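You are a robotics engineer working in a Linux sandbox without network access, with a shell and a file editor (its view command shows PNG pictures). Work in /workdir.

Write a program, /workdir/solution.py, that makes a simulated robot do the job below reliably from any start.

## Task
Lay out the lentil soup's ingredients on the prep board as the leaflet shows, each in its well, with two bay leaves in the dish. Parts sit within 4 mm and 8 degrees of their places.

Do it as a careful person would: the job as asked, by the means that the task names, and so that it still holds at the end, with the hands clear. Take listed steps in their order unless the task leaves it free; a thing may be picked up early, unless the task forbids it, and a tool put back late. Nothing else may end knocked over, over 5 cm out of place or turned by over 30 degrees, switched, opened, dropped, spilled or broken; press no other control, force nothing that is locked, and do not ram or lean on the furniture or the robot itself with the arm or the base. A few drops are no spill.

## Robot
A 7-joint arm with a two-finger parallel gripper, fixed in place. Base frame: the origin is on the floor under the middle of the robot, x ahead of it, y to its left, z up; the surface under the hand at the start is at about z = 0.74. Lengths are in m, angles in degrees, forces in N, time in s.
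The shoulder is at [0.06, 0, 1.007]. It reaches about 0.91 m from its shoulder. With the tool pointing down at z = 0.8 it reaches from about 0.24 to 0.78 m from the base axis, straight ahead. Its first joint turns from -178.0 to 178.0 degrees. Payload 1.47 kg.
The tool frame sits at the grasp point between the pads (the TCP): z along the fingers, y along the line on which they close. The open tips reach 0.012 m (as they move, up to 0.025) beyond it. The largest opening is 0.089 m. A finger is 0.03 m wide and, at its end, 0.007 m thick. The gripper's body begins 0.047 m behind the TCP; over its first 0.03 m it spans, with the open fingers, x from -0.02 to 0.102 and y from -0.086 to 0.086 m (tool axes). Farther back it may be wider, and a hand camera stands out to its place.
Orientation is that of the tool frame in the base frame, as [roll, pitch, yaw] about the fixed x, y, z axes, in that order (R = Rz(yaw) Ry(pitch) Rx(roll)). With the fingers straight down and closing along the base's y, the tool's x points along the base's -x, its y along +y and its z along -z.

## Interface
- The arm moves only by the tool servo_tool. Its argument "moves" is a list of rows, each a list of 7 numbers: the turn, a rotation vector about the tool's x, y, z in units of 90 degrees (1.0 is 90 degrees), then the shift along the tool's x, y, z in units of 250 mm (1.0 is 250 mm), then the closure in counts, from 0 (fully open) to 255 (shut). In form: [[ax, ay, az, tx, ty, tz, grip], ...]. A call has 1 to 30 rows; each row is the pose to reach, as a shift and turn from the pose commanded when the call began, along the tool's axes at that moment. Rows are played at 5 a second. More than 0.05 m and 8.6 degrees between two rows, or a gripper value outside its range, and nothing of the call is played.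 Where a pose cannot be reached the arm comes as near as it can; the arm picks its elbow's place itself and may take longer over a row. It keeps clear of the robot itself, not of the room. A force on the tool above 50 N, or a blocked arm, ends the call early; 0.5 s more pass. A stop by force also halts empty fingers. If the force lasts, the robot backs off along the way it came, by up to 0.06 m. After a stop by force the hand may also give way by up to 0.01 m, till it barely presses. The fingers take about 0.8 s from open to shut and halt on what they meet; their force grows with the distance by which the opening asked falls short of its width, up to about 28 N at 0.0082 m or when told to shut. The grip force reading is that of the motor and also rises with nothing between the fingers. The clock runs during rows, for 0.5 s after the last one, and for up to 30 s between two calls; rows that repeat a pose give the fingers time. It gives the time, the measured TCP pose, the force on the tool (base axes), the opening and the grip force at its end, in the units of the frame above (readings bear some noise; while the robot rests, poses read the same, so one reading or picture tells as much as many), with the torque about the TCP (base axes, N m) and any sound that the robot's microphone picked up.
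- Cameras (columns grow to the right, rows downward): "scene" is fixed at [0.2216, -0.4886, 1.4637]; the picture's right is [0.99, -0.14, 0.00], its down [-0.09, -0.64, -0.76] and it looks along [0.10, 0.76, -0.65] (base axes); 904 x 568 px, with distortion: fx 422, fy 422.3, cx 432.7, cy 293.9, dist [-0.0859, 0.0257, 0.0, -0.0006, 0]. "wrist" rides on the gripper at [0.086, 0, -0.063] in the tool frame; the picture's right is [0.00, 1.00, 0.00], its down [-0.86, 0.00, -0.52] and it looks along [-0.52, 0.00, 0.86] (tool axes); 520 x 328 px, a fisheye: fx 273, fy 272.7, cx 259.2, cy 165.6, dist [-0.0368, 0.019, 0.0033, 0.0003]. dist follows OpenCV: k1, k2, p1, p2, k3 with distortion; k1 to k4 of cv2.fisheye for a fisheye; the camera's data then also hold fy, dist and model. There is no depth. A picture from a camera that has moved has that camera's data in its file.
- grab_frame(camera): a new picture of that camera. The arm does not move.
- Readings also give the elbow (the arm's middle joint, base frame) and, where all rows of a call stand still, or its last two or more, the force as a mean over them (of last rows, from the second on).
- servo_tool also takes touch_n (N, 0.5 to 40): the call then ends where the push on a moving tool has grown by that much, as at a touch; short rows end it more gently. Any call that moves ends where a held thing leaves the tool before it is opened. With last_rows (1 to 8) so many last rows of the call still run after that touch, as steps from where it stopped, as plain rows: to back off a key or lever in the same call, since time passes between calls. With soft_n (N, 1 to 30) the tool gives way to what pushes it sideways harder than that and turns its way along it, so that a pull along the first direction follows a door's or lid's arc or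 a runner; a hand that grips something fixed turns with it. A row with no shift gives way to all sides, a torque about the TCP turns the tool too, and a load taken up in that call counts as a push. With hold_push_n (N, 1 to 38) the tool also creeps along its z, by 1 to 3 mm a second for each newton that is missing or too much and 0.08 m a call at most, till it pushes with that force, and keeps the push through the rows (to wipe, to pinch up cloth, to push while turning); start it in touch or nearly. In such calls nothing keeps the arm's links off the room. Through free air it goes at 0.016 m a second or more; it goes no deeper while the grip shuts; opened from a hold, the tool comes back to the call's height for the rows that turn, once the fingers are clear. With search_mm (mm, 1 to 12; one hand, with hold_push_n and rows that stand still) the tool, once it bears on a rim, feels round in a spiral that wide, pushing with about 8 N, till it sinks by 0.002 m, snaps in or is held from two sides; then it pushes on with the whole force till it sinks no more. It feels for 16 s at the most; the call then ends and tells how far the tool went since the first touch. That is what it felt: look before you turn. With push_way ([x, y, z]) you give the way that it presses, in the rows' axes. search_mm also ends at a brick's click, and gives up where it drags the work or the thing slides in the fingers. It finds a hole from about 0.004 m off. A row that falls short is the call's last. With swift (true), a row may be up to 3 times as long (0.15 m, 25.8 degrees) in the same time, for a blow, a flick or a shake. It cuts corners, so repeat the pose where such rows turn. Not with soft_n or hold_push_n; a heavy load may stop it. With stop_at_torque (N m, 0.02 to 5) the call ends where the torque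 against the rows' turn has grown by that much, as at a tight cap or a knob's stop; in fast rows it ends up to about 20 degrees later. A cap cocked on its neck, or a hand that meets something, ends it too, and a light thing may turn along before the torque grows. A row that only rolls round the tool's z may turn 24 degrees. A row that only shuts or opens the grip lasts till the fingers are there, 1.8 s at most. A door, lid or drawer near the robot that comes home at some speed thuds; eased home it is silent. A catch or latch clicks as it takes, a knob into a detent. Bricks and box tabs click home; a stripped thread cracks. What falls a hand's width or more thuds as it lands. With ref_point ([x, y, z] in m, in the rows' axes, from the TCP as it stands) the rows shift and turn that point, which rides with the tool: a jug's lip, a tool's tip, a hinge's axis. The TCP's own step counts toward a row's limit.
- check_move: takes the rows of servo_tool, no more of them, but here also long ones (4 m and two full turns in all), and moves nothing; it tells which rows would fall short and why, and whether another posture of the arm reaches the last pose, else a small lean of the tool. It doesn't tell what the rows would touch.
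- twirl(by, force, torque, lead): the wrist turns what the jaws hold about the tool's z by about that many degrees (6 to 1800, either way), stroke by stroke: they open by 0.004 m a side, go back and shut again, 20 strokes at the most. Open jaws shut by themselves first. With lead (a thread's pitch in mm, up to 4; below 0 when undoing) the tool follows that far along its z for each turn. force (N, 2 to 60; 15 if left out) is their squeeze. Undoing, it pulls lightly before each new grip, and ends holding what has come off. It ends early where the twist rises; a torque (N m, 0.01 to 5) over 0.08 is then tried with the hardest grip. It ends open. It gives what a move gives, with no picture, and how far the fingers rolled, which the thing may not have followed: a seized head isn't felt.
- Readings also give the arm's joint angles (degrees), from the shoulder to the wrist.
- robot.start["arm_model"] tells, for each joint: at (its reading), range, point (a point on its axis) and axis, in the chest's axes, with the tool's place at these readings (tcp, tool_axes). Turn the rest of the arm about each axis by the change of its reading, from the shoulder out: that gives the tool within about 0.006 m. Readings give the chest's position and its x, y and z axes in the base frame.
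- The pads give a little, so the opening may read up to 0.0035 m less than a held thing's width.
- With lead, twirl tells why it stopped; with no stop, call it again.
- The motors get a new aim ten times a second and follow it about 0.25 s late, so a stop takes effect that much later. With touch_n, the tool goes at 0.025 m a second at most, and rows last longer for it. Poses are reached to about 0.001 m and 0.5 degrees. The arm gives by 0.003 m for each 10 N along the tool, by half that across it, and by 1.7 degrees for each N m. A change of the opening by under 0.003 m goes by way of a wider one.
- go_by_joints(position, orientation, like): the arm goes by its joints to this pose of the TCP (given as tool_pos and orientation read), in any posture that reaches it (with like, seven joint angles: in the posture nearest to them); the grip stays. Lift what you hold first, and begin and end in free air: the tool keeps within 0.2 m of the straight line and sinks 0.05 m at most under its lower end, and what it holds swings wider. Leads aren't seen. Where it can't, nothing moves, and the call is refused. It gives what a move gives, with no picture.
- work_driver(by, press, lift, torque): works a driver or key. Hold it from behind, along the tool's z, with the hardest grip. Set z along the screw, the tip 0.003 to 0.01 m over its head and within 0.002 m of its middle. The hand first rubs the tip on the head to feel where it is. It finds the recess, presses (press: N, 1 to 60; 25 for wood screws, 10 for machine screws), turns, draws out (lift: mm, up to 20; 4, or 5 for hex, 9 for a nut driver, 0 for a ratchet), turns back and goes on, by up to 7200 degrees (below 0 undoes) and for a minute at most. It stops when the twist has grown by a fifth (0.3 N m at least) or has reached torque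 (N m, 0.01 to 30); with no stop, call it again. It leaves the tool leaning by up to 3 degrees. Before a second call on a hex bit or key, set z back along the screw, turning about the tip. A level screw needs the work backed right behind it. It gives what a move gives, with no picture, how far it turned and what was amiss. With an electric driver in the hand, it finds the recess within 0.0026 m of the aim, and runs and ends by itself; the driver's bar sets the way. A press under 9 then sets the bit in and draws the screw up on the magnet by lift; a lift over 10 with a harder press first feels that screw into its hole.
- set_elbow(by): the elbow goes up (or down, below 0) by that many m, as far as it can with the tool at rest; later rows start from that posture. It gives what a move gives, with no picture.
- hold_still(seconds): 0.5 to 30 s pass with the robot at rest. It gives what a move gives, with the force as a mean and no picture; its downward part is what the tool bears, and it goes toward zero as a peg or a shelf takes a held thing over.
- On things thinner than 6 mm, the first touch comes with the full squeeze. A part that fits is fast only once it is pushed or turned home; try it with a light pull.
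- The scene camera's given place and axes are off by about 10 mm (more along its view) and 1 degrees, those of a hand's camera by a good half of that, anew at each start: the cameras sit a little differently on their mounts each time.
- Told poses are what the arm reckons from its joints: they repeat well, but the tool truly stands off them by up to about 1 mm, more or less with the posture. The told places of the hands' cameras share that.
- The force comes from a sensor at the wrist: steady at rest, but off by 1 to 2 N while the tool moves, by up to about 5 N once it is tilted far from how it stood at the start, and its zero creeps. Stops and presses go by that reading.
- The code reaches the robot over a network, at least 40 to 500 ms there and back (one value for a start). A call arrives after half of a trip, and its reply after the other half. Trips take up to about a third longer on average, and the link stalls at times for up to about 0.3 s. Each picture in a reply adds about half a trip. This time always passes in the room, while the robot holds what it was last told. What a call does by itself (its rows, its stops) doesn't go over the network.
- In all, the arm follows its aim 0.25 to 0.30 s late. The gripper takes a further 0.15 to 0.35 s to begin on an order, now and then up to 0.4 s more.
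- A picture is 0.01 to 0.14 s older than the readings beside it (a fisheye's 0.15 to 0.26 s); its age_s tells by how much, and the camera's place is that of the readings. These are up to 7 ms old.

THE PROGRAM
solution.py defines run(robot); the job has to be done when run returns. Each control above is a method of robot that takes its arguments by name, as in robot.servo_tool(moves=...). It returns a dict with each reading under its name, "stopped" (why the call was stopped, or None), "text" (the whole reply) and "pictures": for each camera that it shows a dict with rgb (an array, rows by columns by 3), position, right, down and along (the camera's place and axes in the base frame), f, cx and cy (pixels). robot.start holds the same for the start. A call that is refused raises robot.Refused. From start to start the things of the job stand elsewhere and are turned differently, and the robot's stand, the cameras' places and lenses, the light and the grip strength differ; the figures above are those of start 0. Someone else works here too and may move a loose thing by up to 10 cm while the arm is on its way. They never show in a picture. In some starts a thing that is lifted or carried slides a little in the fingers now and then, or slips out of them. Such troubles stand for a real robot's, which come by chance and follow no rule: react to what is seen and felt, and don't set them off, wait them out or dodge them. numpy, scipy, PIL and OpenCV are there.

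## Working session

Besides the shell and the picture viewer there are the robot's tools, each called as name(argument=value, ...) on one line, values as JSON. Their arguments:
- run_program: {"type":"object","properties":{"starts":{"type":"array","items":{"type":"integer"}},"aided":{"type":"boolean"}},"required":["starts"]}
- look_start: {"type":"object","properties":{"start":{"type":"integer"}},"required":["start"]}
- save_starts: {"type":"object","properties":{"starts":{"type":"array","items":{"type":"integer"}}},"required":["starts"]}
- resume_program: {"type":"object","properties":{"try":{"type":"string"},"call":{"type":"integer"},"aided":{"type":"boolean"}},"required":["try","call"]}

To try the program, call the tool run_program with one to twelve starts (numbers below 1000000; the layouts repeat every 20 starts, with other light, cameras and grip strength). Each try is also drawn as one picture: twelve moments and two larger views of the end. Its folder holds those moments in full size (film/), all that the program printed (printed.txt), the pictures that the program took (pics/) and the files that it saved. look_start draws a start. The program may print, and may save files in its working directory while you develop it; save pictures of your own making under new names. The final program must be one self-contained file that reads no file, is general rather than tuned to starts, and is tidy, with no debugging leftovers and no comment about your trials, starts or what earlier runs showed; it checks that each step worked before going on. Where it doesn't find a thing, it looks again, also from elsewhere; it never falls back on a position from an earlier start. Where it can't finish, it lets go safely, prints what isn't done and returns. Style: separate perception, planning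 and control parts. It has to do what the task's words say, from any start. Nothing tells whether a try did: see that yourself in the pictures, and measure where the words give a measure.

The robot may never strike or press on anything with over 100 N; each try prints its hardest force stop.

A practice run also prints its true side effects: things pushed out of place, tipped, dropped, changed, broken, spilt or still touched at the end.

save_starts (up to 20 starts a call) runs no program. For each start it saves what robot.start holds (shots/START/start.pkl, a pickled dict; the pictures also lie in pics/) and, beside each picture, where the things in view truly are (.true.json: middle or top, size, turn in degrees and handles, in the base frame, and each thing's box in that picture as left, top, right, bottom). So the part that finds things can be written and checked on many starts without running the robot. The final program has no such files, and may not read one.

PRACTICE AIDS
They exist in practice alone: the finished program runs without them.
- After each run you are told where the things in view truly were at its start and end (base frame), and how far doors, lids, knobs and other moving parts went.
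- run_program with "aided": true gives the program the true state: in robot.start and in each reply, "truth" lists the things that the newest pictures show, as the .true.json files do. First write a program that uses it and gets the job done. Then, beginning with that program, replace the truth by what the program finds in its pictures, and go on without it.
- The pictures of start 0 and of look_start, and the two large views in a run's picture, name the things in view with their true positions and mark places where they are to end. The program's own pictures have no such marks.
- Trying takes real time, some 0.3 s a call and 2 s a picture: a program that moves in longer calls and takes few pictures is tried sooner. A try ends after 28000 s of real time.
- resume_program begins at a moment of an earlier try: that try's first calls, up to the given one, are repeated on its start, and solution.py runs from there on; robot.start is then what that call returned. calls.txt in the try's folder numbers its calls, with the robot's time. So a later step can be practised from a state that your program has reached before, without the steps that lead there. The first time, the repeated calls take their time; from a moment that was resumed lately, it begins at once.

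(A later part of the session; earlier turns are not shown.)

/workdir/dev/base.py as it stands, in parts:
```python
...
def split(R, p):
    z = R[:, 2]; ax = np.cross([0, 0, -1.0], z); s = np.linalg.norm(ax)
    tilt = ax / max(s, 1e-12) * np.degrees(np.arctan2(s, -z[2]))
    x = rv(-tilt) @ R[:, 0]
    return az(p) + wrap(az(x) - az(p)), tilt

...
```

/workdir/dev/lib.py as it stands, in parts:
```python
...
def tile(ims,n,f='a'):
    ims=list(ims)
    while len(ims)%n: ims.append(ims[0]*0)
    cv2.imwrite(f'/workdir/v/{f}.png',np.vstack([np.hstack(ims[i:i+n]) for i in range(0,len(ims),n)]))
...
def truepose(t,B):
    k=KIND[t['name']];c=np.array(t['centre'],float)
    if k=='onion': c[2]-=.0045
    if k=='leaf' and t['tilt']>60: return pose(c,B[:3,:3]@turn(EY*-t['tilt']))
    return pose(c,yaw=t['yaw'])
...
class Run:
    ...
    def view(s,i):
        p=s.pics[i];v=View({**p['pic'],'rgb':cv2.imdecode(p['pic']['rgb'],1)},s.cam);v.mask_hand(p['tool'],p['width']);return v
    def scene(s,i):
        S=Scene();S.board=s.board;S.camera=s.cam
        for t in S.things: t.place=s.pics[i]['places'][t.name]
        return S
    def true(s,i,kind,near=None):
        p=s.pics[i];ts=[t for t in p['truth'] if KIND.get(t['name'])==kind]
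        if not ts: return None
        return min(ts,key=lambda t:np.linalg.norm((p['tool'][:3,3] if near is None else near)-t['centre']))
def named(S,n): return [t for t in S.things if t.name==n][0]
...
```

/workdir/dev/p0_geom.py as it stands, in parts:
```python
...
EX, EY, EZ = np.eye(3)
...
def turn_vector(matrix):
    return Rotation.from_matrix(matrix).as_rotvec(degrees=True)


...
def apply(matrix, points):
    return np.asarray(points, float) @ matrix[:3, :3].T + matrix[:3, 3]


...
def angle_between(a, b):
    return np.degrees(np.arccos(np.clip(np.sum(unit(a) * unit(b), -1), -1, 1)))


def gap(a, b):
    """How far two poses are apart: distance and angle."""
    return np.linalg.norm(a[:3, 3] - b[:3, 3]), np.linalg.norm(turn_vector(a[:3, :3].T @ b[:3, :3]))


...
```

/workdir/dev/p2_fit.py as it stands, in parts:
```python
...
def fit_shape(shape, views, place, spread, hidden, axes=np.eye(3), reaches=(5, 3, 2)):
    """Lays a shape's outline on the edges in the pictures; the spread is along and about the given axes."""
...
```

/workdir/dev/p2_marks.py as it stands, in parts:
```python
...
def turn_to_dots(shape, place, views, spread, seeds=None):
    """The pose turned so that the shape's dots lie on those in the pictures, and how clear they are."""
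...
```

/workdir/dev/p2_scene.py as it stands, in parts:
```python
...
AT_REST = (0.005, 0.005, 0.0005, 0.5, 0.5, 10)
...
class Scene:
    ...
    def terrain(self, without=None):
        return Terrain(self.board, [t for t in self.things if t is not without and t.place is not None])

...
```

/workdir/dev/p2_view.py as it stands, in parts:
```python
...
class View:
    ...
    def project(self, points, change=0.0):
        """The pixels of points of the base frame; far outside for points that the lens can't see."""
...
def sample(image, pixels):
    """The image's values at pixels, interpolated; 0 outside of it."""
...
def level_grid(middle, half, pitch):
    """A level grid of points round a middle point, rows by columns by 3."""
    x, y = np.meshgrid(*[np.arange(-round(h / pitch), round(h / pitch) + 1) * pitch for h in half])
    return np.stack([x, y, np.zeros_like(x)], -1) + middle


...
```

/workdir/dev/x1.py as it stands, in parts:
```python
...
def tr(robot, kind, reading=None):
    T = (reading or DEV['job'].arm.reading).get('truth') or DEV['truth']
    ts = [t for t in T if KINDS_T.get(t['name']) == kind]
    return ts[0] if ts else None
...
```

View /workdir/start0/pics/000_scene.png

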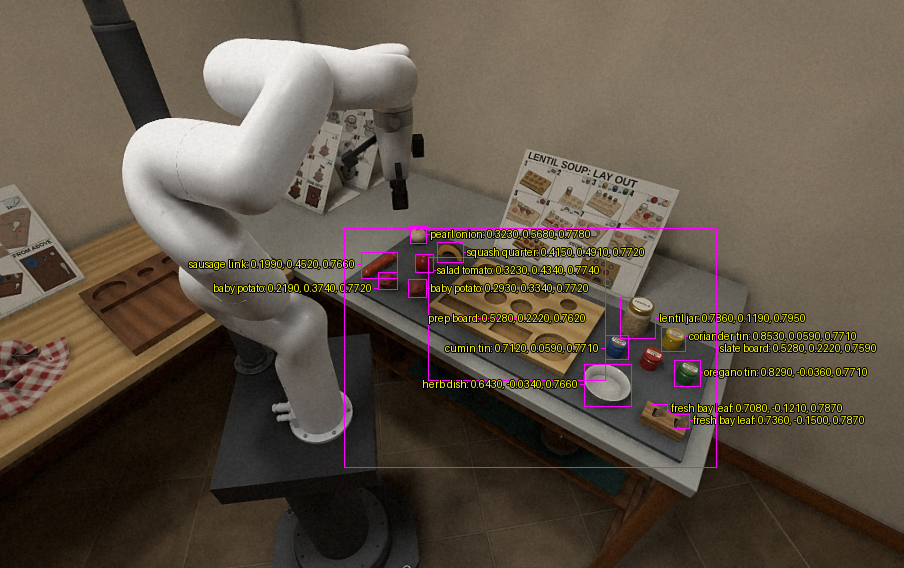

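```bash
cd /workdir/runs && grep -v residual 011_start7/log.txt | cut -c1-190 | head -210
```

```text
  16.5 board [0.537  0.2291 0.7725] -44.48 cam [ 2.63 -1.54  6.12 -0.2  -0.63  0.42] [72.63867 73.5083  71.59863] True
  20.6     fit survey #3 paprika [0.61, 0.05, 0.03] (319.8 24.5 -1.3 y0 t0) TRUE(319.9 23.9 -1.4 y-1 t0)
  20.6     fit survey #3 rack [0.66, 0.61, 0.13] (388.4 -115.5 -7.2 y180 t0) 
  20.6     fit survey #3 jar [0.72, 0.02, 0.01] (255.1 109.3 22.5 y0 t0) TRUE(254.9 108.7 22.5 y-1 t0)
  20.6     fit survey #3 coriander [0.68, 0.03, 0.0] (344.9 114.5 -1.2 y1 t0) TRUE(344.7 114.2 -1.5 y-1 t0)
  20.6     fit survey #3 cumin [0.63, 0.05, 0.03] (245.1 14.5 -1.2 y0 t0) TRUE(245.5 14.0 -1.4 y-1 t0)
  20.6     fit survey #3 oregano [0.61, 0.04, 0.03] (394.8 29.6 -1.1 y-0 t0) TRUE(394.9 28.9 -1.4 y-1 t0)
  20.6     fit survey #3 onion [0.59, 0.26, 0.26] (259.6 100.4 1.5 y-0 t0) TRUE(-390.1 98.9 0.8 y19 t0)
  20.6     fit survey #3 dish [0.89, 0.13, 0.04] (261.7 -100.6 -5.2 y-0 t0) TRUE(261.5 -100.7 -6.2 y-1 t0)
  28.8     fit survey #4 tomato [0.77, 0.08, 0.05] (-295.3 5.3 1.4 y0 t0) TRUE(-294.8 4.7 1.5 y-1 t0)
  28.8     fit survey #4 first potato [0.81, 0.67, 0.07] (-326.2 -111.3 -0.5 y71 t0) TRUE(-326.2 -111.7 -0.4 y69 t5)
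  28.8     fit survey #4 second potato [0.67, 0.07, 0.05] (-246.4 -86.6 -0.6 y103 t0) TRUE(-246.1 -87.6 -0.4 y104 t5)
  28.8     fit survey #4 squash [0.65, 0.16, 0.05] (-270.9 110.3 -0.1 y8 t0) TRUE(-269.8 109.2 -0.7 y7 t0)
  28.8     fit survey #4 sausage [0.55, 0.02, 0.0] (-395.7 -70.2 -6.4 y86 t0) TRUE(-395.2 -70.0 -6.5 y85 t0)
  40.8     fit find_leaves #6 rack [0.57, 0.57] (385.0 -116.0 -7.7 y180 t1) 
  40.8     fit find_leaves #6 first leaf [0.43] (369.6 -116.3 14.1 y-7 t81) TRUE(369.5 -116.5 14.8 y-6 t78)
  40.8     fit find_leaves #6 second leaf [0.6] (409.6 -115.8 13.9 y-13 t79) TRUE(409.8 -116.2 14.8 y-5 t78)
  40.8 == jar
  40.8     plan lean 16/16 roll 17/-12 tip 45.6 spare 0.042 target (-135.0 82.0 31.0 y0 t0)
  45.2     fit approach #7 jar [0.71, 0.69] (255.2 109.1 21.8 y-14 t0) TRUE(254.9 108.7 22.5 y-1 t0)
  45.2     plan lean 16/16 roll 12/-2 tip 45.6 spare 0.043 target (-135.0 82.0 31.0 y0 t0)
  53.5     feel short 0.4 F [0.0, -0.1, -0.2] w 0.076
  57.4     inhand #8 q0.71 [ 0.1  0.1 -1.3] [-0.  0.  0.] (255.1 109.1 22.1 y-14 t1) TRUE(254.9 108.7 22.5 y-1 t0)
  60.1     grip 0.0 -> 55.2 27.6 N
  68.0     inhand #9 q0.71 [ 1.  -0.1 -2.5] [-0. -0.  0.] (-134.9 82.8 56.8 y0 t0) TRUE(-135.0 81.9 55.4 y14 t0)
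  76.7     stop: stopped in row 13: the force on the tool changed by as much as was asked; the commanded pose now lies on the row's line, as far along as the tool got None {'touch_n': 3} F [
  76.7     feel short 2.8 F [-0.1, -0.3, -2.0] w 0.0552
  78.0     grip 66.0 -> 65.6 0.0 N
  87.7     fit inspect #11 jar [0.63, 0.63] (-134.6 82.3 30.6 y13 t1) TRUE(-134.3 81.1 30.4 y13 t0)
  87.7     inspect False [ 0.7 13.1]
  87.7     plan lean 0/0 roll 101/88 tip 45.0 spare 0.141 target (-135.0 82.0 31.0 y0 t0)
  90.0     fit approach #12 jar [0.74, 0.74] (-133.8 82.6 29.6 y6 t0) TRUE(-134.3 81.1 30.4 y13 t0)
  90.0     plan lean 1/0 roll 104/98 tip 45.0 spare 0.142 target (-135.0 82.0 31.0 y0 t0)
  98.6     feel short 0.5 F [0.0, 0.1, -0.1] w 0.0756
 102.4     inhand #13 q0.65 [ 0.7 -0.7  0.2] [ 1.  2. -1.] (-135.3 81.9 29.3 y6 t2) TRUE(-134.3 81.1 30.4 y13 t0)
 104.7     grip 0.0 -> 55.2 28.0 N
 106.2     inhand #14 q0.64 [-0.2  0.4 -1.5] [ 0.  1. -0.] (-135.0 82.5 56.0 y0 t1) TRUE(-135.0 81.9 55.4 y9 t1)
 112.2     stop: stopped in row 12: the force on the tool changed by as much as was asked; the commanded pose now lies on the row's line, as far along as the tool got None {'touch_n': 3} F [
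 112.2     feel short 2.7 F [-0.2, 0.1, -2.5] w 0.0552
 113.5     grip 66.0 -> 66.0 0.0 N
 123.0     fit inspect #16 jar [0.67, 0.65] (-134.2 82.3 30.2 y8 t0) TRUE(-134.3 81.1 30.4 y8 t0)
 123.0     inspect False [1.2 8. ]
 123.0     plan lean 0/0 roll -4/-12 tip 45.0 spare 0.139 target (-135.0 82.0 31.0 y0 t0)
 125.3     fit approach #17 jar [0.63, 0.62] (-134.6 81.9 29.7 y7 t1) TRUE(-134.3 81.1 30.4 y8 t0)
 125.3     plan lean 0/0 roll -5/-12 tip 45.0 spare 0.140 target (-135.0 82.0 31.0 y0 t0)
 133.7     feel short 0.3 F [0.0, 0.2, 0.0] w 0.076
 137.6     inhand #18 q0.62 [0.5 0.3 1.3] [-0.  2.  0.] (-134.2 82.1 28.6 y7 t2) TRUE(-134.3 81.1 30.4 y8 t0)
 139.9     grip 0.0 -> 55.2 27.6 N
 142.3     inhand #19 q0.27 [-1.  -0.1  6.7] [ 0. -1. -0.] (-135.1 81.2 48.4 y0 t1) TRUE(-135.0 80.4 30.4 y1 t0)
 142.3 TROUBLE in aim it isn't seen in the hand
 143.7     stop: stopped in row 2: the force on the tool changed by as much as was asked; the commanded pose now lies on the row's line, as far along as the tool got None {'touch_n': 3} F [-
 143.7     feel short 79.9 F [-0.2, 0.1, -2.3] w 0.0548
 145.0     grip 64.8 -> 64.8 0.0 N
 154.3     fit find #21 jar [0.1, 0.09] NO (-135.8 81.5 55.2 y7 t1) TRUE(-135.0 80.4 30.4 y1 t0)
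 154.3     fit find #21 jar [0.73, 0.2, 0.15] (-135.8 82.1 29.6 y4 t1) TRUE(-135.0 80.4 30.4 y1 t0)
 161.6     fit inspect #23 jar [0.67, 0.66] (-135.2 81.1 30.2 y1 t0) TRUE(-135.0 80.4 30.4 y1 t0)
 161.6     inspect True [1.2 0.7]
 161.6   done
 161.6 == coriander
 161.6     plan lean 24/24 roll 2/-13 tip 19.9 spare 0.020 target (100.0 82.0 7.0 y0 t0)
 167.1     fit approach #24 coriander [0.71, 0.69] (345.2 114.3 -1.1 y-0 t0) TRUE(344.7 114.2 -1.5 y-1 t0)
 167.1     plan lean 24/24 roll 0/-13 tip 19.9 spare 0.020 target (100.0 82.0 7.0 y0 t0)
 174.9     feel short 0.8 F [-0.2, 0.1, -0.4] w 0.06
 178.8     inhand #25 q0.67 [ 0.5 -0.1 -0.8] [0. 0. 0.] (345.3 114.2 -0.9 y-0 t0) TRUE(344.7 114.2 -1.5 y-1 t0)
 181.1     grip 0.0 -> 40.0 28.1 N
 186.5     inhand #26 q0.64 [-0.2 -0.5 -0.1] [0. 1. 0.] (100.1 82.0 31.0 y-0 t1) TRUE(100.5 81.8 30.5 y0 t0)
 195.5     feel short 2.1 F [0.1, -0.6, 2.4] w 0.04
 196.8     grip 50.0 -> 49.6 0.1 N
 206.5     fit inspect #28 coriander [0.63, 0.61] (100.6 82.1 7.0 y-1 t0) TRUE(100.5 81.8 6.5 y0 t0)
 206.5     inspect True [0.6 0.8]
 206.5   done
 206.5 == cumin
 206.5     plan lean 0/0 roll 0/-18 tip 14.5 spare 0.059 target (25.0 82.0 7.0 y0 t0)
 211.4     MISSING onion
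 211.4     MISSING squash
 211.4     fit approach #29 cumin [0.67, 0.66] (245.1 14.2 -1.0 y-1 t0) TRUE(245.5 14.0 -1.4 y-1 t0)
 215.2     fit survey #30 onion [0.28, 0.26, 0.16] NO (174.5 85.8 21.5 y1 t0) TRUE(-390.1 98.9 0.8 y19 t0)
 221.6     fit survey #31 onion [0.89, 0.33, 0.12] (-390.3 100.1 1.1 y-0 t0) TRUE(-390.1 98.9 0.8 y19 t0)
 221.6     fit survey #31 squash [0.71, 0.01, 0.0] (-270.4 110.6 -0.0 y8 t0) TRUE(-269.8 109.2 -0.7 y7 t0)
 221.6     plan lean 0/0 roll -1/-18 tip 14.5 spare 0.059 target (25.0 82.0 7.0 y0 t0)
 227.8     MISSING squash
 227.8     fit approach #32 cumin [0.64, 0.64] (245.3 14.1 -0.7 y-0 t0) TRUE(245.5 14.0 -1.4 y-1 t0)
 237.9     fit survey #34 squash [0.66, 0.12, 0.01] (-271.0 110.2 -0.1 y8 t0) TRUE(-269.8 109.2 -0.7 y7 t0)
 237.9     plan lean 0/0 roll -0/-18 tip 14.5 spare 0.059 target (25.0 82.0 7.0 y0 t0)
 244.2     MISSING squash
 244.2     fit approach #35 cumin [0.63, 0.63] (245.2 14.5 -1.2 y-1 t0) TRUE(245.5 14.0 -1.4 y-1 t0)
 254.2     fit survey #37 squash [0.66, 0.11, 0.02] (-270.9 110.2 -0.1 y8 t0) TRUE(-269.8 109.2 -0.7 y7 t0)
 254.2     plan lean 0/0 roll -1/-18 tip 14.5 spare 0.059 target (25.0 82.0 7.0 y0 t0)
 260.5     MISSING squash
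 260.5     fit approach #38 cumin [0.65, 0.64] (245.1 14.2 -1.4 y-0 t0) TRUE(245.5 14.0 -1.4 y-1 t0)
 270.3     fit survey #40 squash [0.66, 0.02, 0.0] (-270.8 110.3 -0.1 y8 t0) TRUE(-269.8 109.2 -0.7 y7 t0)
 270.3     plan lean 0/0 roll -10/-28 tip 14.5 spare 0.059 target (25.0 82.0 7.0 y0 t0)
 276.4     fit approach #41 cumin [0.66, 0.66] (245.1 14.1 -1.4 y-1 t0) TRUE(245.5 14.0 -1.4 y-1 t0)
 276.4     plan lean 0/0 roll -11/-28 tip 14.5 spare 0.059 target (25.0 82.0 7.0 y0 t0)
 284.4     feel short 1.0 F [-0.1, 0.2, -0.3] w 0.0604
 288.3     inhand #42 q0.69 [ 0.8  0.6 -0.5] [ 0. -0. -0.] (245.4 14.4 -0.8 y-1 t0) TRUE(245.5 14.0 -1.4 y-1 t0)
 290.6     grip 0.0 -> 39.6 27.4 N
 295.4     inhand #43 q0.66 [ 0.6 -0.3 -0.2] [ 0. -0. -0.] (25.3 83.5 30.3 y-0 t0) TRUE(24.8 83.2 29.4 y0 t0)
 304.2     stop: stopped in row 13: the force on the tool changed by as much as was asked; the commanded pose now lies on the row's line, as far along as the tool got None {'touch_n': 3} F [
 304.2     feel short 2.2 F [-0.1, 0.1, 0.1] w 0.0396
 305.4     grip 50.0 -> 50.4 0.1 N
 314.8     fit inspect #45 cumin [0.51, 0.51] (25.0 82.6 6.7 y0 t0) TRUE(24.8 81.8 6.4 y0 t0)
 314.8     inspect True [0.7 0.5]
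 314.8   done
 314.8 == oregano
 314.8     plan lean 40/40 roll 58/26 tip 23.4 spare 0.020 target (-50.0 82.0 7.0 y0 t0)
 319.2     fit approach #46 oregano [0.67, 0.66] (395.3 28.8 -1.1 y1 t0) TRUE(394.9 28.9 -1.4 y-1 t0)
 319.2     plan lean 40/40 roll 59/26 tip 23.4 spare 0.017 target (-50.0 82.0 7.0 y0 t0)
 327.0     feel short 1.0 F [0.0, 0.0, -0.5] w 0.06
 330.8     inhand #47 q0.57 [-2.8  0.2  1.3] [ 0. -3.  0.] (395.6 27.5 -4.0 y1 t3) TRUE(394.9 28.9 -1.4 y-1 t0)
 333.2     grip 0.0 -> 39.6 28.2 N
 342.4     inhand #48 q0.51 [-0.5 -0.1  0.2] [-0. -0. -0.] (-49.9 82.2 31.0 y0 t0) TRUE(-50.1 82.5 31.4 y-2 t0)
 342.4     local board (0.6 -0.7 -0.3 y-0 t0)
 351.3     stop: stopped in row 14: the force on the tool changed by as much as was asked; the commanded pose now lies on the row's line, as far along as the tool got None {'touch_n': 3} F [
 351.3     feel short 1.7 F [-0.3, 0.0, 0.0] w 0.0396
 352.6     grip 50.0 -> 50.4 0.0 N
 364.4     fit inspect #50 oregano [0.43, 0.43] NO (-49.3 81.7 7.0 y1 t0) TRUE(-49.4 81.7 6.4 y-2 t0)
 364.4 TROUBLE in inspect it isn't where it was put
 365.6     grip 88.8 -> 88.4 0.1 N
 375.6     fit find #52 oregano [0.44, 0.44] NO (-49.2 81.4 6.8 y-0 t0) TRUE(-49.4 81.7 6.4 y-2 t0)
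 375.6     fit find #52 oregano [0.44, 0.39, 0.04] NO (-48.9 81.4 7.2 y5 t0) TRUE(-49.4 81.7 6.4 y-2 t0)
 380.0     fit survey #53 oregano [] NO  TRUE(-49.4 81.7 6.4 y-2 t0)
 386.6     fit survey #54 oregano [0.03, 0.03, 0.03] NO (-77.6 47.0 19.1 y0 t0) TRUE(-49.4 81.7 6.4 y-2 t0)
 390.4     fit survey #55 oregano [0.49, 0.04, 0.02] (-49.4 81.3 7.0 y-1 t0) TRUE(-49.4 81.7 6.4 y-2 t0)
 399.2     fit inspect #57 oregano [0.42, 0.42] NO (-49.3 81.6 6.8 y6 t0) TRUE(-49.4 81.7 6.4 y-2 t0)
 399.2 TROUBLE in inspect it isn't where it was put
 400.5     grip 88.8 -> 88.4 0.1 N
 410.7     fit find #59 oregano [0.44, 0.44] NO (-49.1 81.4 6.8 y5 t0) TRUE(-49.4 81.7 6.4 y-2 t0)
 410.7     fit find #59 oregano [0.44, 0.39, 0.05] NO (-48.8 81.5 7.1 y-4 t0) TRUE(-49.4 81.7 6.4 y-2 t0)
 415.1     fit survey #60 oregano [] NO  TRUE(-49.4 81.7 6.4 y-2 t0)
 420.9     fit survey #61 oregano [0.05, 0.03] NO (-284.4 126.1 -0.9 y0 t0) TRUE(-49.4 81.7 6.4 y-2 t0)
 424.6     fit survey #62 oregano [0.48, 0.02, 0.02] (-49.5 81.3 7.0 y-1 t0) TRUE(-49.4 81.7 6.4 y-2 t0)
 433.5     fit inspect #64 oregano [0.44, 0.44] NO (-49.3 81.4 6.6 y-3 t0) TRUE(-49.4 81.7 6.4 y-2 t0)
 433.5 TROUBLE in inspect it isn't where it was put
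 434.8     grip 88.8 -> 88.4 0.1 N
 444.9     fit find #66 oregano [0.43, 0.43] NO (-49.1 81.4 6.8 y-4 t0) TRUE(-49.4 81.7 6.4 y-2 t0)
 444.9     fit find #66 oregano [0.43, 0.4, 0.04] NO (-48.9 81.4 7.1 y-5 t0) TRUE(-49.4 81.7 6.4 y-2 t0)
 449.4     fit survey #67 oregano [] NO  TRUE(-49.4 81.7 6.4 y-2 t0)
 455.0     fit survey #68 oregano [0.04, 0.04, 0.03] NO (-259.5 126.5 -0.9 y0 t0) TRUE(-49.4 81.7 6.4 y-2 t0)
 458.7     fit survey #69 oregano [0.47, 0.04, 0.04] (-49.8 81.3 7.0 y-1 t0) TRUE(-49.4 81.7 6.4 y-2 t0)
 467.6     fit inspect #71 oregano [0.44, 0.43] NO (-49.2 81.6 6.8 y-1 t0) TRUE(-49.4 81.7 6.4 y-2 t0)
 467.6 TROUBLE in inspect it isn't where it was put
 468.9     grip 88.8 -> 88.4 0.0 N
 479.0     fit find #73 oregano [0.43, 0.43] NO (-49.3 81.5 7.0 y-4 t0) TRUE(-49.4 81.7 6.4 y-2 t0)
 479.0     fit find #73 oregano [0.43, 0.41, 0.04] NO (-49.2 81.5 7.1 y-3 t0) TRUE(-49.4 81.7 6.4 y-2 t0)
 483.4     fit survey #74 oregano [] NO  TRUE(-49.4 81.7 6.4 y-2 t0)
 489.3     fit survey #75 oregano [0.05, 0.03] NO (-282.1 126.4 -0.9 y-0 t0) TRUE(-49.4 81.7 6.4 y-2 t0)
 493.1     fit survey #76 oregano [0.46, 0.05, 0.03] (-49.6 81.1 7.0 y-0 t0) TRUE(-49.4 81.7 6.4 y-2 t0)
 501.9     fit inspect #78 oregano [0.43, 0.42] NO (-49.2 81.5 6.8 y-4 t0) TRUE(-49.4 81.7 6.4 y-2 t0)
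 501.9 TROUBLE in inspect it isn't where it was put
 503.1     grip 88.8 -> 88.4 0.1 N
 513.4     fit find #80 oregano [0.43, 0.42] NO (-49.2 81.5 6.7 y1 t0) TRUE(-49.4 81.7 6.4 y-2 t0)
 513.4     fit find #80 oregano [0.44, 0.39, 0.04] NO (-48.8 81.5 7.2 y5 t0) TRUE(-49.4 81.7 6.4 y-2 t0)
 517.7     fit survey #81 oregano [] NO  TRUE(-49.4 81.7 6.4 y-2 t0)
 523.6     fit survey #82 oregano [0.03, 0.03] NO (-286.5 126.3 -0.9 y0 t0) TRUE(-49.4 81.7 6.4 y-2 t0)
 527.2     fit survey #83 oregano [0.48, 0.05, 0.02] (-49.6 81.2 7.0 y-1 t0) TRUE(-49.4 81.7 6.4 y-2 t0)
 536.0     fit inspect #85 oregano [0.43, 0.43] NO (-49.2 81.7 6.9 y-4 t0) TRUE(-49.4 81.7 6.4 y-2 t0)
 536.0 TROUBLE in inspect it isn't where it was put
 537.4     grip 88.8 -> 88.4 0.0 N
 540.8   FAILED it isn't where it was put
 540.8 == tomato
 540.8     plan lean 0/0 roll -87/-63 tip 13.0 spare 0.209 target (-62.0 0.0 9.5 y0 t0)
 544.3     fit approach #86 tomato [0.76, 0.75] (-294.6 5.3 1.6 y1 t0) TRUE(-294.8 4.7 1.5 y-1 t0)
 544.3     plan lean 0/0 roll -87/-63 tip 13.0 spare 0.209 target (-62.0 0.0 9.5 y0 t0)
 552.0     feel short 1.2 F [-0.2, 0.5, 0.1] w 0.0724
 553.3     inhand #87 q0.55 [ 0.4  0.3 -0.1] [-0. -0. -0.] (-293.9 5.0 1.7 y1 t0) TRUE(-294.8 4.7 1.5 y-1 t0)
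 555.6     grip 47.5 -> 49.2 5.9 N
 560.3     inhand #88 q0.39 [-5.6 -0.5  9. ] [0. 0. 0.] (-67.8 -0.6 24.0 y0 t0) TRUE(-62.9 -0.2 31.5 y-1 t0)
 569.5     feel short 0.7 F [0.1, 0.1, -0.7] w 0.0492
 570.8     grip 62.0 -> 61.6 0.0 N
 580.3     fit inspect #90 tomato [0.57, 0.57] (-58.2 -0.6 9.1 y1 t0) TRUE(-58.0 -0.9 9.5 y0 t0)
 580.3     inspect False [3.9 0. ]
 580.3     plan lean 8/8 roll 48/47 tip 15.4 spare 0.238 target (-62.0 0.0 9.5 y0 t0)
 582.2     fit approach #91 tomato [0.56, 0.55] (-58.0 -0.4 9.1 y0 t0) TRUE(-58.0 -0.9 9.5 y0 t0)
 582.2     plan lean 8/8 roll 48/47 tip 15.5 spare 0.238 target (-62.0 0.0 9.5 y0 t0)
 589.7     feel short 1.0 F [0.0, 0.2, -0.2] w 0.0716
 593.6     inhand #92 q0.56 [-0.4 -0.2  0. ] [-0. -0. -0.] (-58.1 -0.7 9.6 y0 t0) TRUE(-58.0 -0.9 9.5 y0 t0)
 596.0     grip 47.5 -> 48.4 3.2 N
 597.2     stop: stopped in row 3: the held thing left the tool; the commanded pose is now the measured one None {} F [-0.3, 0.2, 0.2]
 597.2 TROUBLE in set_down stopped in row 3: the held thing left the tool; the commanded pose is now the measured one
 599.0     stop: stopped in row 5: the force on the tool changed by as much as was asked; the commanded pose now lies on the row's line, as far along as the tool got None {'touch_n': 3} F [-
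 599.0     feel short 70.0 F [-0.2, 0.4, -0.2] w 0.0472
 600.2     grip 57.2 -> 57.2 0.1 N
 609.8     fit find #94 tomato [0.07, 0.06] NO (-55.5 4.4 30.3 y2 t1) TRUE(-58.0 -0.9 9.5 y-1 t0)
 609.8     fit find #94 tomato [0.14, 0.09, 0.06] NO (-52.0 -10.7 9.5 y0 t0) TRUE(-58.0 -0.9 9.5 y-1 t0)
 614.1     fit survey #95 tomato [0.0, 0.0, 0.0] NO (325.4 51.1 1.5 y0 t0) TRUE(-58.0 -0.9 9.5 y-1 t0)
 620.1     fit survey #96 tomato [0.46, 0.01, 0.0] (-58.2 0.0 9.5 y1 t0) TRUE(-58.0 -0.9 9.5 y-1 t0)
 621.9 TROUBLE in inspect the arm fell short
 622.8     grip 88.8 -> 88.8 0.1 N
 633.9     fit find #98 tomato [0.47, 0.46] (-57.9 -0.0 9.0 y1 t0) TRUE(-58.0 -0.9 9.5 y-1 t0)
 640.1     fit inspect #100 tomato [0.49, 0.49] (-57.7 -0.1 8.5 y4 t0) TRUE(-58.0 -0.9 9.5 y-1 t0)
 640.1     inspect False [4.4 0.1]
 640.1     plan lean 0/0 roll -9/-3 tip 14.0 spare 0.211 target (-62.0 0.0 9.5 y10 t0)
 641.9     fit approach #101 tomato [0.46, 0.12] (-57.7 -0.4 8.8 y4 t0) TRUE(-58.0 -0.9 9.5 y-1 t0)
 641.9     plan lean 0/0 roll -9/-3 tip 13.8 spare 0.212 target (-62.0 0.0 9.5 y10 t0)
 649.7     feel short 0.5 F [0.2, 0.3, -0.1] w 0.0721
 653.6     inhand #102 q0.40 [-0.1  0.3 -0.2] [-0. -0. -0.] (-58.0 -0.7 9.4 y4 t0) TRUE(-58.0 -0.9 9.5 y-1 t0)
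 656.1     grip 47.5 -> 48.0 0.0 N
 656.1 TROUBLE in take the grip is wrong
 657.5     grip 58.0 -> 58.4 0.0 N
 667.0     fit find #104 tomato [0.36, 0.35] NO (-58.0 -0.4 7.9 y6 t0) TRUE(-58.0 -0.9 9.5 y-1 t0)
 667.0     fit find #104 tomato [0.13, 0.1, 0.04] NO (-48.8 -4.7 9.5 y1 t0) TRUE(-58.0 -0.9 9.5 y-1 t0)
 672.2     fit survey #105 tomato [0.0, 0.0, 0.0] NO (325.7 48.1 1.5 y0 t0) TRUE(-58.0 -0.9 9.5 y-1 t0)
 679.0     fit survey #106 tomato [0.39, 0.0, 0.0] NO (-74.9 0.9 21.6 y0 t0) TRUE(-58.0 -0.9 9.5 y-1 t0)
 682.8     fit survey #107 tomato [0.38, 0.04, 0.02] NO (-56.9 -0.4 9.2 y1 t0) TRUE(-58.0 -0.9 9.5 y-1 t0)
 688.1     fit survey #108 tomato [0.48, 0.39, 0.01] (-57.9 0.2 9.2 y2 t0) TRUE(-58.0 -0.9 9.5 y-1 t0)
 696.3     fit inspect #110 tomato [0.4, 0.4] NO (-57.6 -0.1 8.3 y1 t0) TRUE(-58.0 -0.9 9.5 y-1 t0)
 696.3 TROUBLE in inspect it isn't where it was put
 697.6     grip 88.8 -> 88.4 0.1 N
 707.0     fit find #112 tomato [0.42, 0.41] NO (-57.5 -0.1 8.3 y3 t0) TRUE(-58.0 -0.9 9.5 y-1 t0)
```

```bash
cd /workdir/dev && grep -h -A14 "== sausage" ../runs/011_start0/log.txt | grep -v residual | cut -c1-160; grep -h "grip [0-9.]* -> " ../runs/011_start*/log.txt | awk '{print $3}' | sort | uniq -c | head -30; for c in 46.0 38.5 35.2 25.2 47.5; do grep -h "grip $c ->" ../runs/011_start*/log.txt ../runs/012*/log.txt | awk '{printf "%s:%s ", $5, $6}' | cut -c1-300; echo; done
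```

```text
 642.4 == sausage
 642.4     plan lean 0/0 roll -25/-75 tip 12.3 spare 0.250 target (-100.0 -82.0 1.8 y0 t0)
 647.6     fit approach #84 sausage [0.62, 0.61] (-395.1 -70.0 -6.8 y86 t0) TRUE(-395.9 -69.8 -6.2 y86 t0)
 647.6     plan lean 0/0 roll -25/-75 tip 12.4 spare 0.250 target (-100.0 -82.0 1.8 y0 t0)
 656.0     feel short 0.5 F [0.2, 0.1, 0.6] w 0.0484
 660.4     inhand #85 q0.64 [-1.1 -0.1  0. ] [ 1. -1.  0.] (-395.0 -70.8 -7.7 y86 t2) TRUE(-395.9 -69.8 -6.2 y86 t0)
 662.4     grip 25.2 -> 27.3 5.2 N
 667.7     inhand #86 q0.74 [-0.7  0.1 -0.2] [-0. -1. -0.] (-101.1 -81.7 26.5 y1 t1) TRUE(-100.4 -81.3 27.9 y1 t0)
 677.6     stop: stopped in row 13: the force on the tool changed by as much as was asked; the commanded pose now lies on the row's line, as far along as the to
 677.6     feel short 2.0 F [0.0, -0.3, 0.9] w 0.0273
 679.0     grip 38.0 -> 38.0 0.0 N
 690.0     fit inspect #88 sausage [0.78, 0.77] (-101.0 -79.0 2.0 y-0 t0) TRUE(-101.1 -79.2 1.9 y-0 t10)
 690.0     inspect False [3.2 0.5]
     23 0.0
      3 16.0
      5 25.2
      3 35.2
      5 38.0
      6 38.5
      3 46.0
      5 47.5
      3 48.0
      9 50.0
      6 53.0
      1 57.2
      1 58.0
      3 60.0
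      3 62.0
      1 64.8
      4 66.0
      6 8.0
     21 88.8
49.3:6.3 49.1:6.2 48.8:7.5 

42.9:11.1 42.9:10.5 42.8:11.3 42.8:10.9 42.8:15.4 42.8:13.1 

38.0:6.6 37.9:7.3 37.6:8.4 

27.3:5.2 27.3:4.0 27.6:4.9 27.2:5.2 27.2:7.0 27.3:5.9 27.3:4.9 27.3:5.2 27.3:6.2 27.3:5.5 27.3:5.5 26.7:4.3 27.3:5.8 27.3:5.3 27.2:5.4 27.2:5.3 27.5:5.0 27.2:4.8 27.2:5.5 27.2:5.4 27.2:4.9 27.2:5.8 27.2:4.8 27.2:5.5 27.2:5.6 27.2:5.2 27.2:5.8 27.2:5.4 27.2:6.0 26.7:5.2 27.2:6.4 27.2:5.9 27.4:5.6 27.

49.9:3.9 49.6:2.9 49.2:5.9 48.4:3.2 48.0:0.0 49.3:3.2 
```

```bash
cd /workdir/dev && cat > l4.py <<'E'
from lib import *
r=Run('011_start0');ims=[]
for i in (84,85,86,87,88,89):
    v=r.view(i);t=r.true(i,'sausage');P=truepose(t,r.board)
    g=level_grid(np.zeros(3),(.065,.02),.00025);g[...,2]=np.sqrt(np.maximum(.0138**2-(g[...,1]-(.0027-g[...,0]**2/.58))**2,0))
    im=sample(v.rgb,v.project(apply(P,g)));im=(np.clip(im/np.percentile(im,98),0,1)**.8*255).astype(np.uint8)[:,:,::-1].copy();cv2.putText(im,f'{i} t{t["tilt"]}',(2,12),0,.4,(0,255,255));ims.append(im)
tile(ims,2)
E
python3 l4.py
```

```text
(no output)
```

View /workdir/v/a.png

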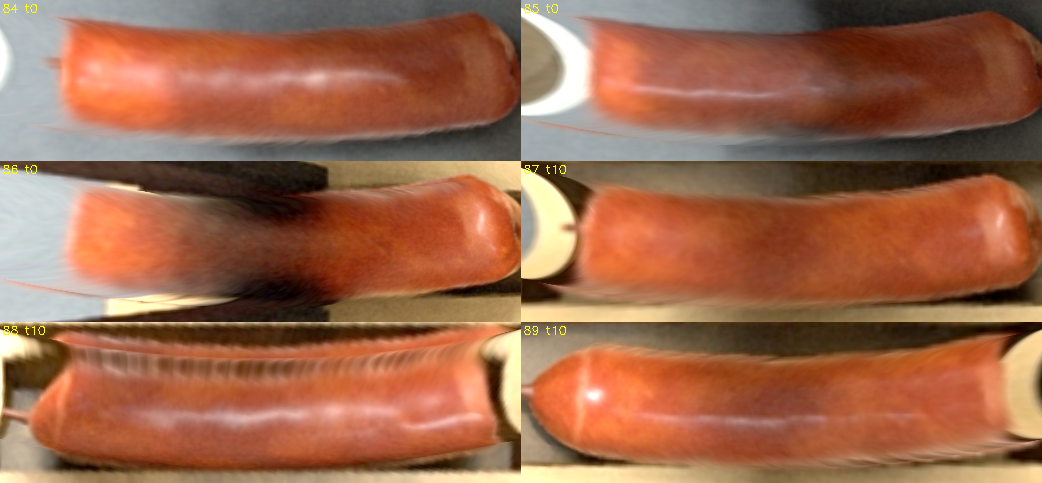

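```bash
cd /workdir/dev && cat > t9.py <<'E'
from lib import *
R=Rotation.random(12000,random_state=0).as_matrix()
for name in ('011_start0','011_start2','011_start7'):
    r=Run(name);ims=[]
    for i,p in enumerate(r.pics[:-1]):
        if p['tag']=='inspect' and r.pics[i+1]['tag']=='inspect' and p['cur'].split()[-1] in('potato','tomato','onion'):
            S=r.scene(i);t=named(S,p['cur']);V=[r.view(i),r.view(i+1)];tr=r.true(i,t.kind,t.middle)
            P=fit_shape(t.shape,V,t.place,AT_REST,S.terrain(t).hidden).place
            seeds=np.tile(P,(len(R),1,1));seeds[:,:3,:3]=R;t0=time.time()
            Q,s=turn_to_dots(t.shape,P,V,(20,20,20),seeds);dt=time.time()-t0
            err=(lambda Q:angle_between(Q[:3,2],EZ)) if t.is_round else (lambda Q:gap(Q,truepose(tr,r.board))[1])
            far=np.array([angle_between(q[:,2],EZ) for q in R])>35 if t.is_round else np.linalg.norm(turn_vector(Q[:3,:3].T@R),axis=1)>40
            Q2,s2=turn_to_dots(t.shape,P,V,(8,8,8),seeds[far])
            q1,q2=[fit_shape(t.shape,V,q,(.003,.003,.003,.1,.1,.1),S.terrain(t).hidden).quality for q in (Q,Q2)]
            print(name,i,t.name,'err %.0f score %.3f q %.2f| other err %.0f score %.3f q %.2f  true tilt %d  %.1fs'%(err(Q),s,q1,err(Q2),s2,q2,tr['tilt'],dt))
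E
python3 t9.py
```

```text
011_start0 62 tomato err 3 score 0.143 q 0.78| other err 79 score 0.043 q 0.61  true tilt 0  0.0s
011_start0 67 onion err 8 score 0.181 q 0.91| other err 71 score 0.112 q 0.61  true tilt 0  0.0s
011_start0 72 first potato err 1 score 0.139 q 0.74| other err 132 score 0.139 q 0.36  true tilt 5  0.0s
011_start0 77 second potato err 2 score 0.132 q 0.82| other err 134 score 0.131 q 0.41  true tilt 5  0.0s
011_start2 71 tomato err 4 score 0.129 q 0.77| other err 32 score 0.045 q 0.63  true tilt 0  0.0s
011_start2 76 onion err 4 score 0.189 q 0.85| other err 79 score 0.115 q 0.54  true tilt 0  0.0s
011_start2 81 first potato err 134 score 0.123 q 0.34| other err 1 score 0.124 q 0.83  true tilt 5  0.0s
011_start2 86 second potato err 2 score 0.134 q 0.81| other err 132 score 0.131 q 0.33  true tilt 5  0.0s
011_start7 89 tomato err 4 score 0.142 q 0.74| other err 79 score 0.022 q 0.55  true tilt 0  0.0s
011_start7 99 tomato err 3 score 0.150 q 0.64| other err 83 score 0.019 q 0.42  true tilt 0  0.0s
011_start7 109 tomato err 5 score 0.141 q 0.48| other err 71 score 0.022 q 0.43  true tilt 0  0.0s
011_start7 117 tomato err 3 score 0.142 q 0.51| other err 82 score 0.020 q 0.53  true tilt 0  0.0s
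011_start7 122 onion err 5 score 0.254 q 0.90| other err 70 score 0.150 q 0.61  true tilt 0  0.0s
011_start7 127 first potato err 2 score 0.153 q 0.79| other err 133 score 0.142 q 0.39  true tilt 5  0.0s
011_start7 132 second potato err 2 score 0.144 q 0.76| other err 133 score 0.140 q 0.42  true tilt 5  0.0s
```

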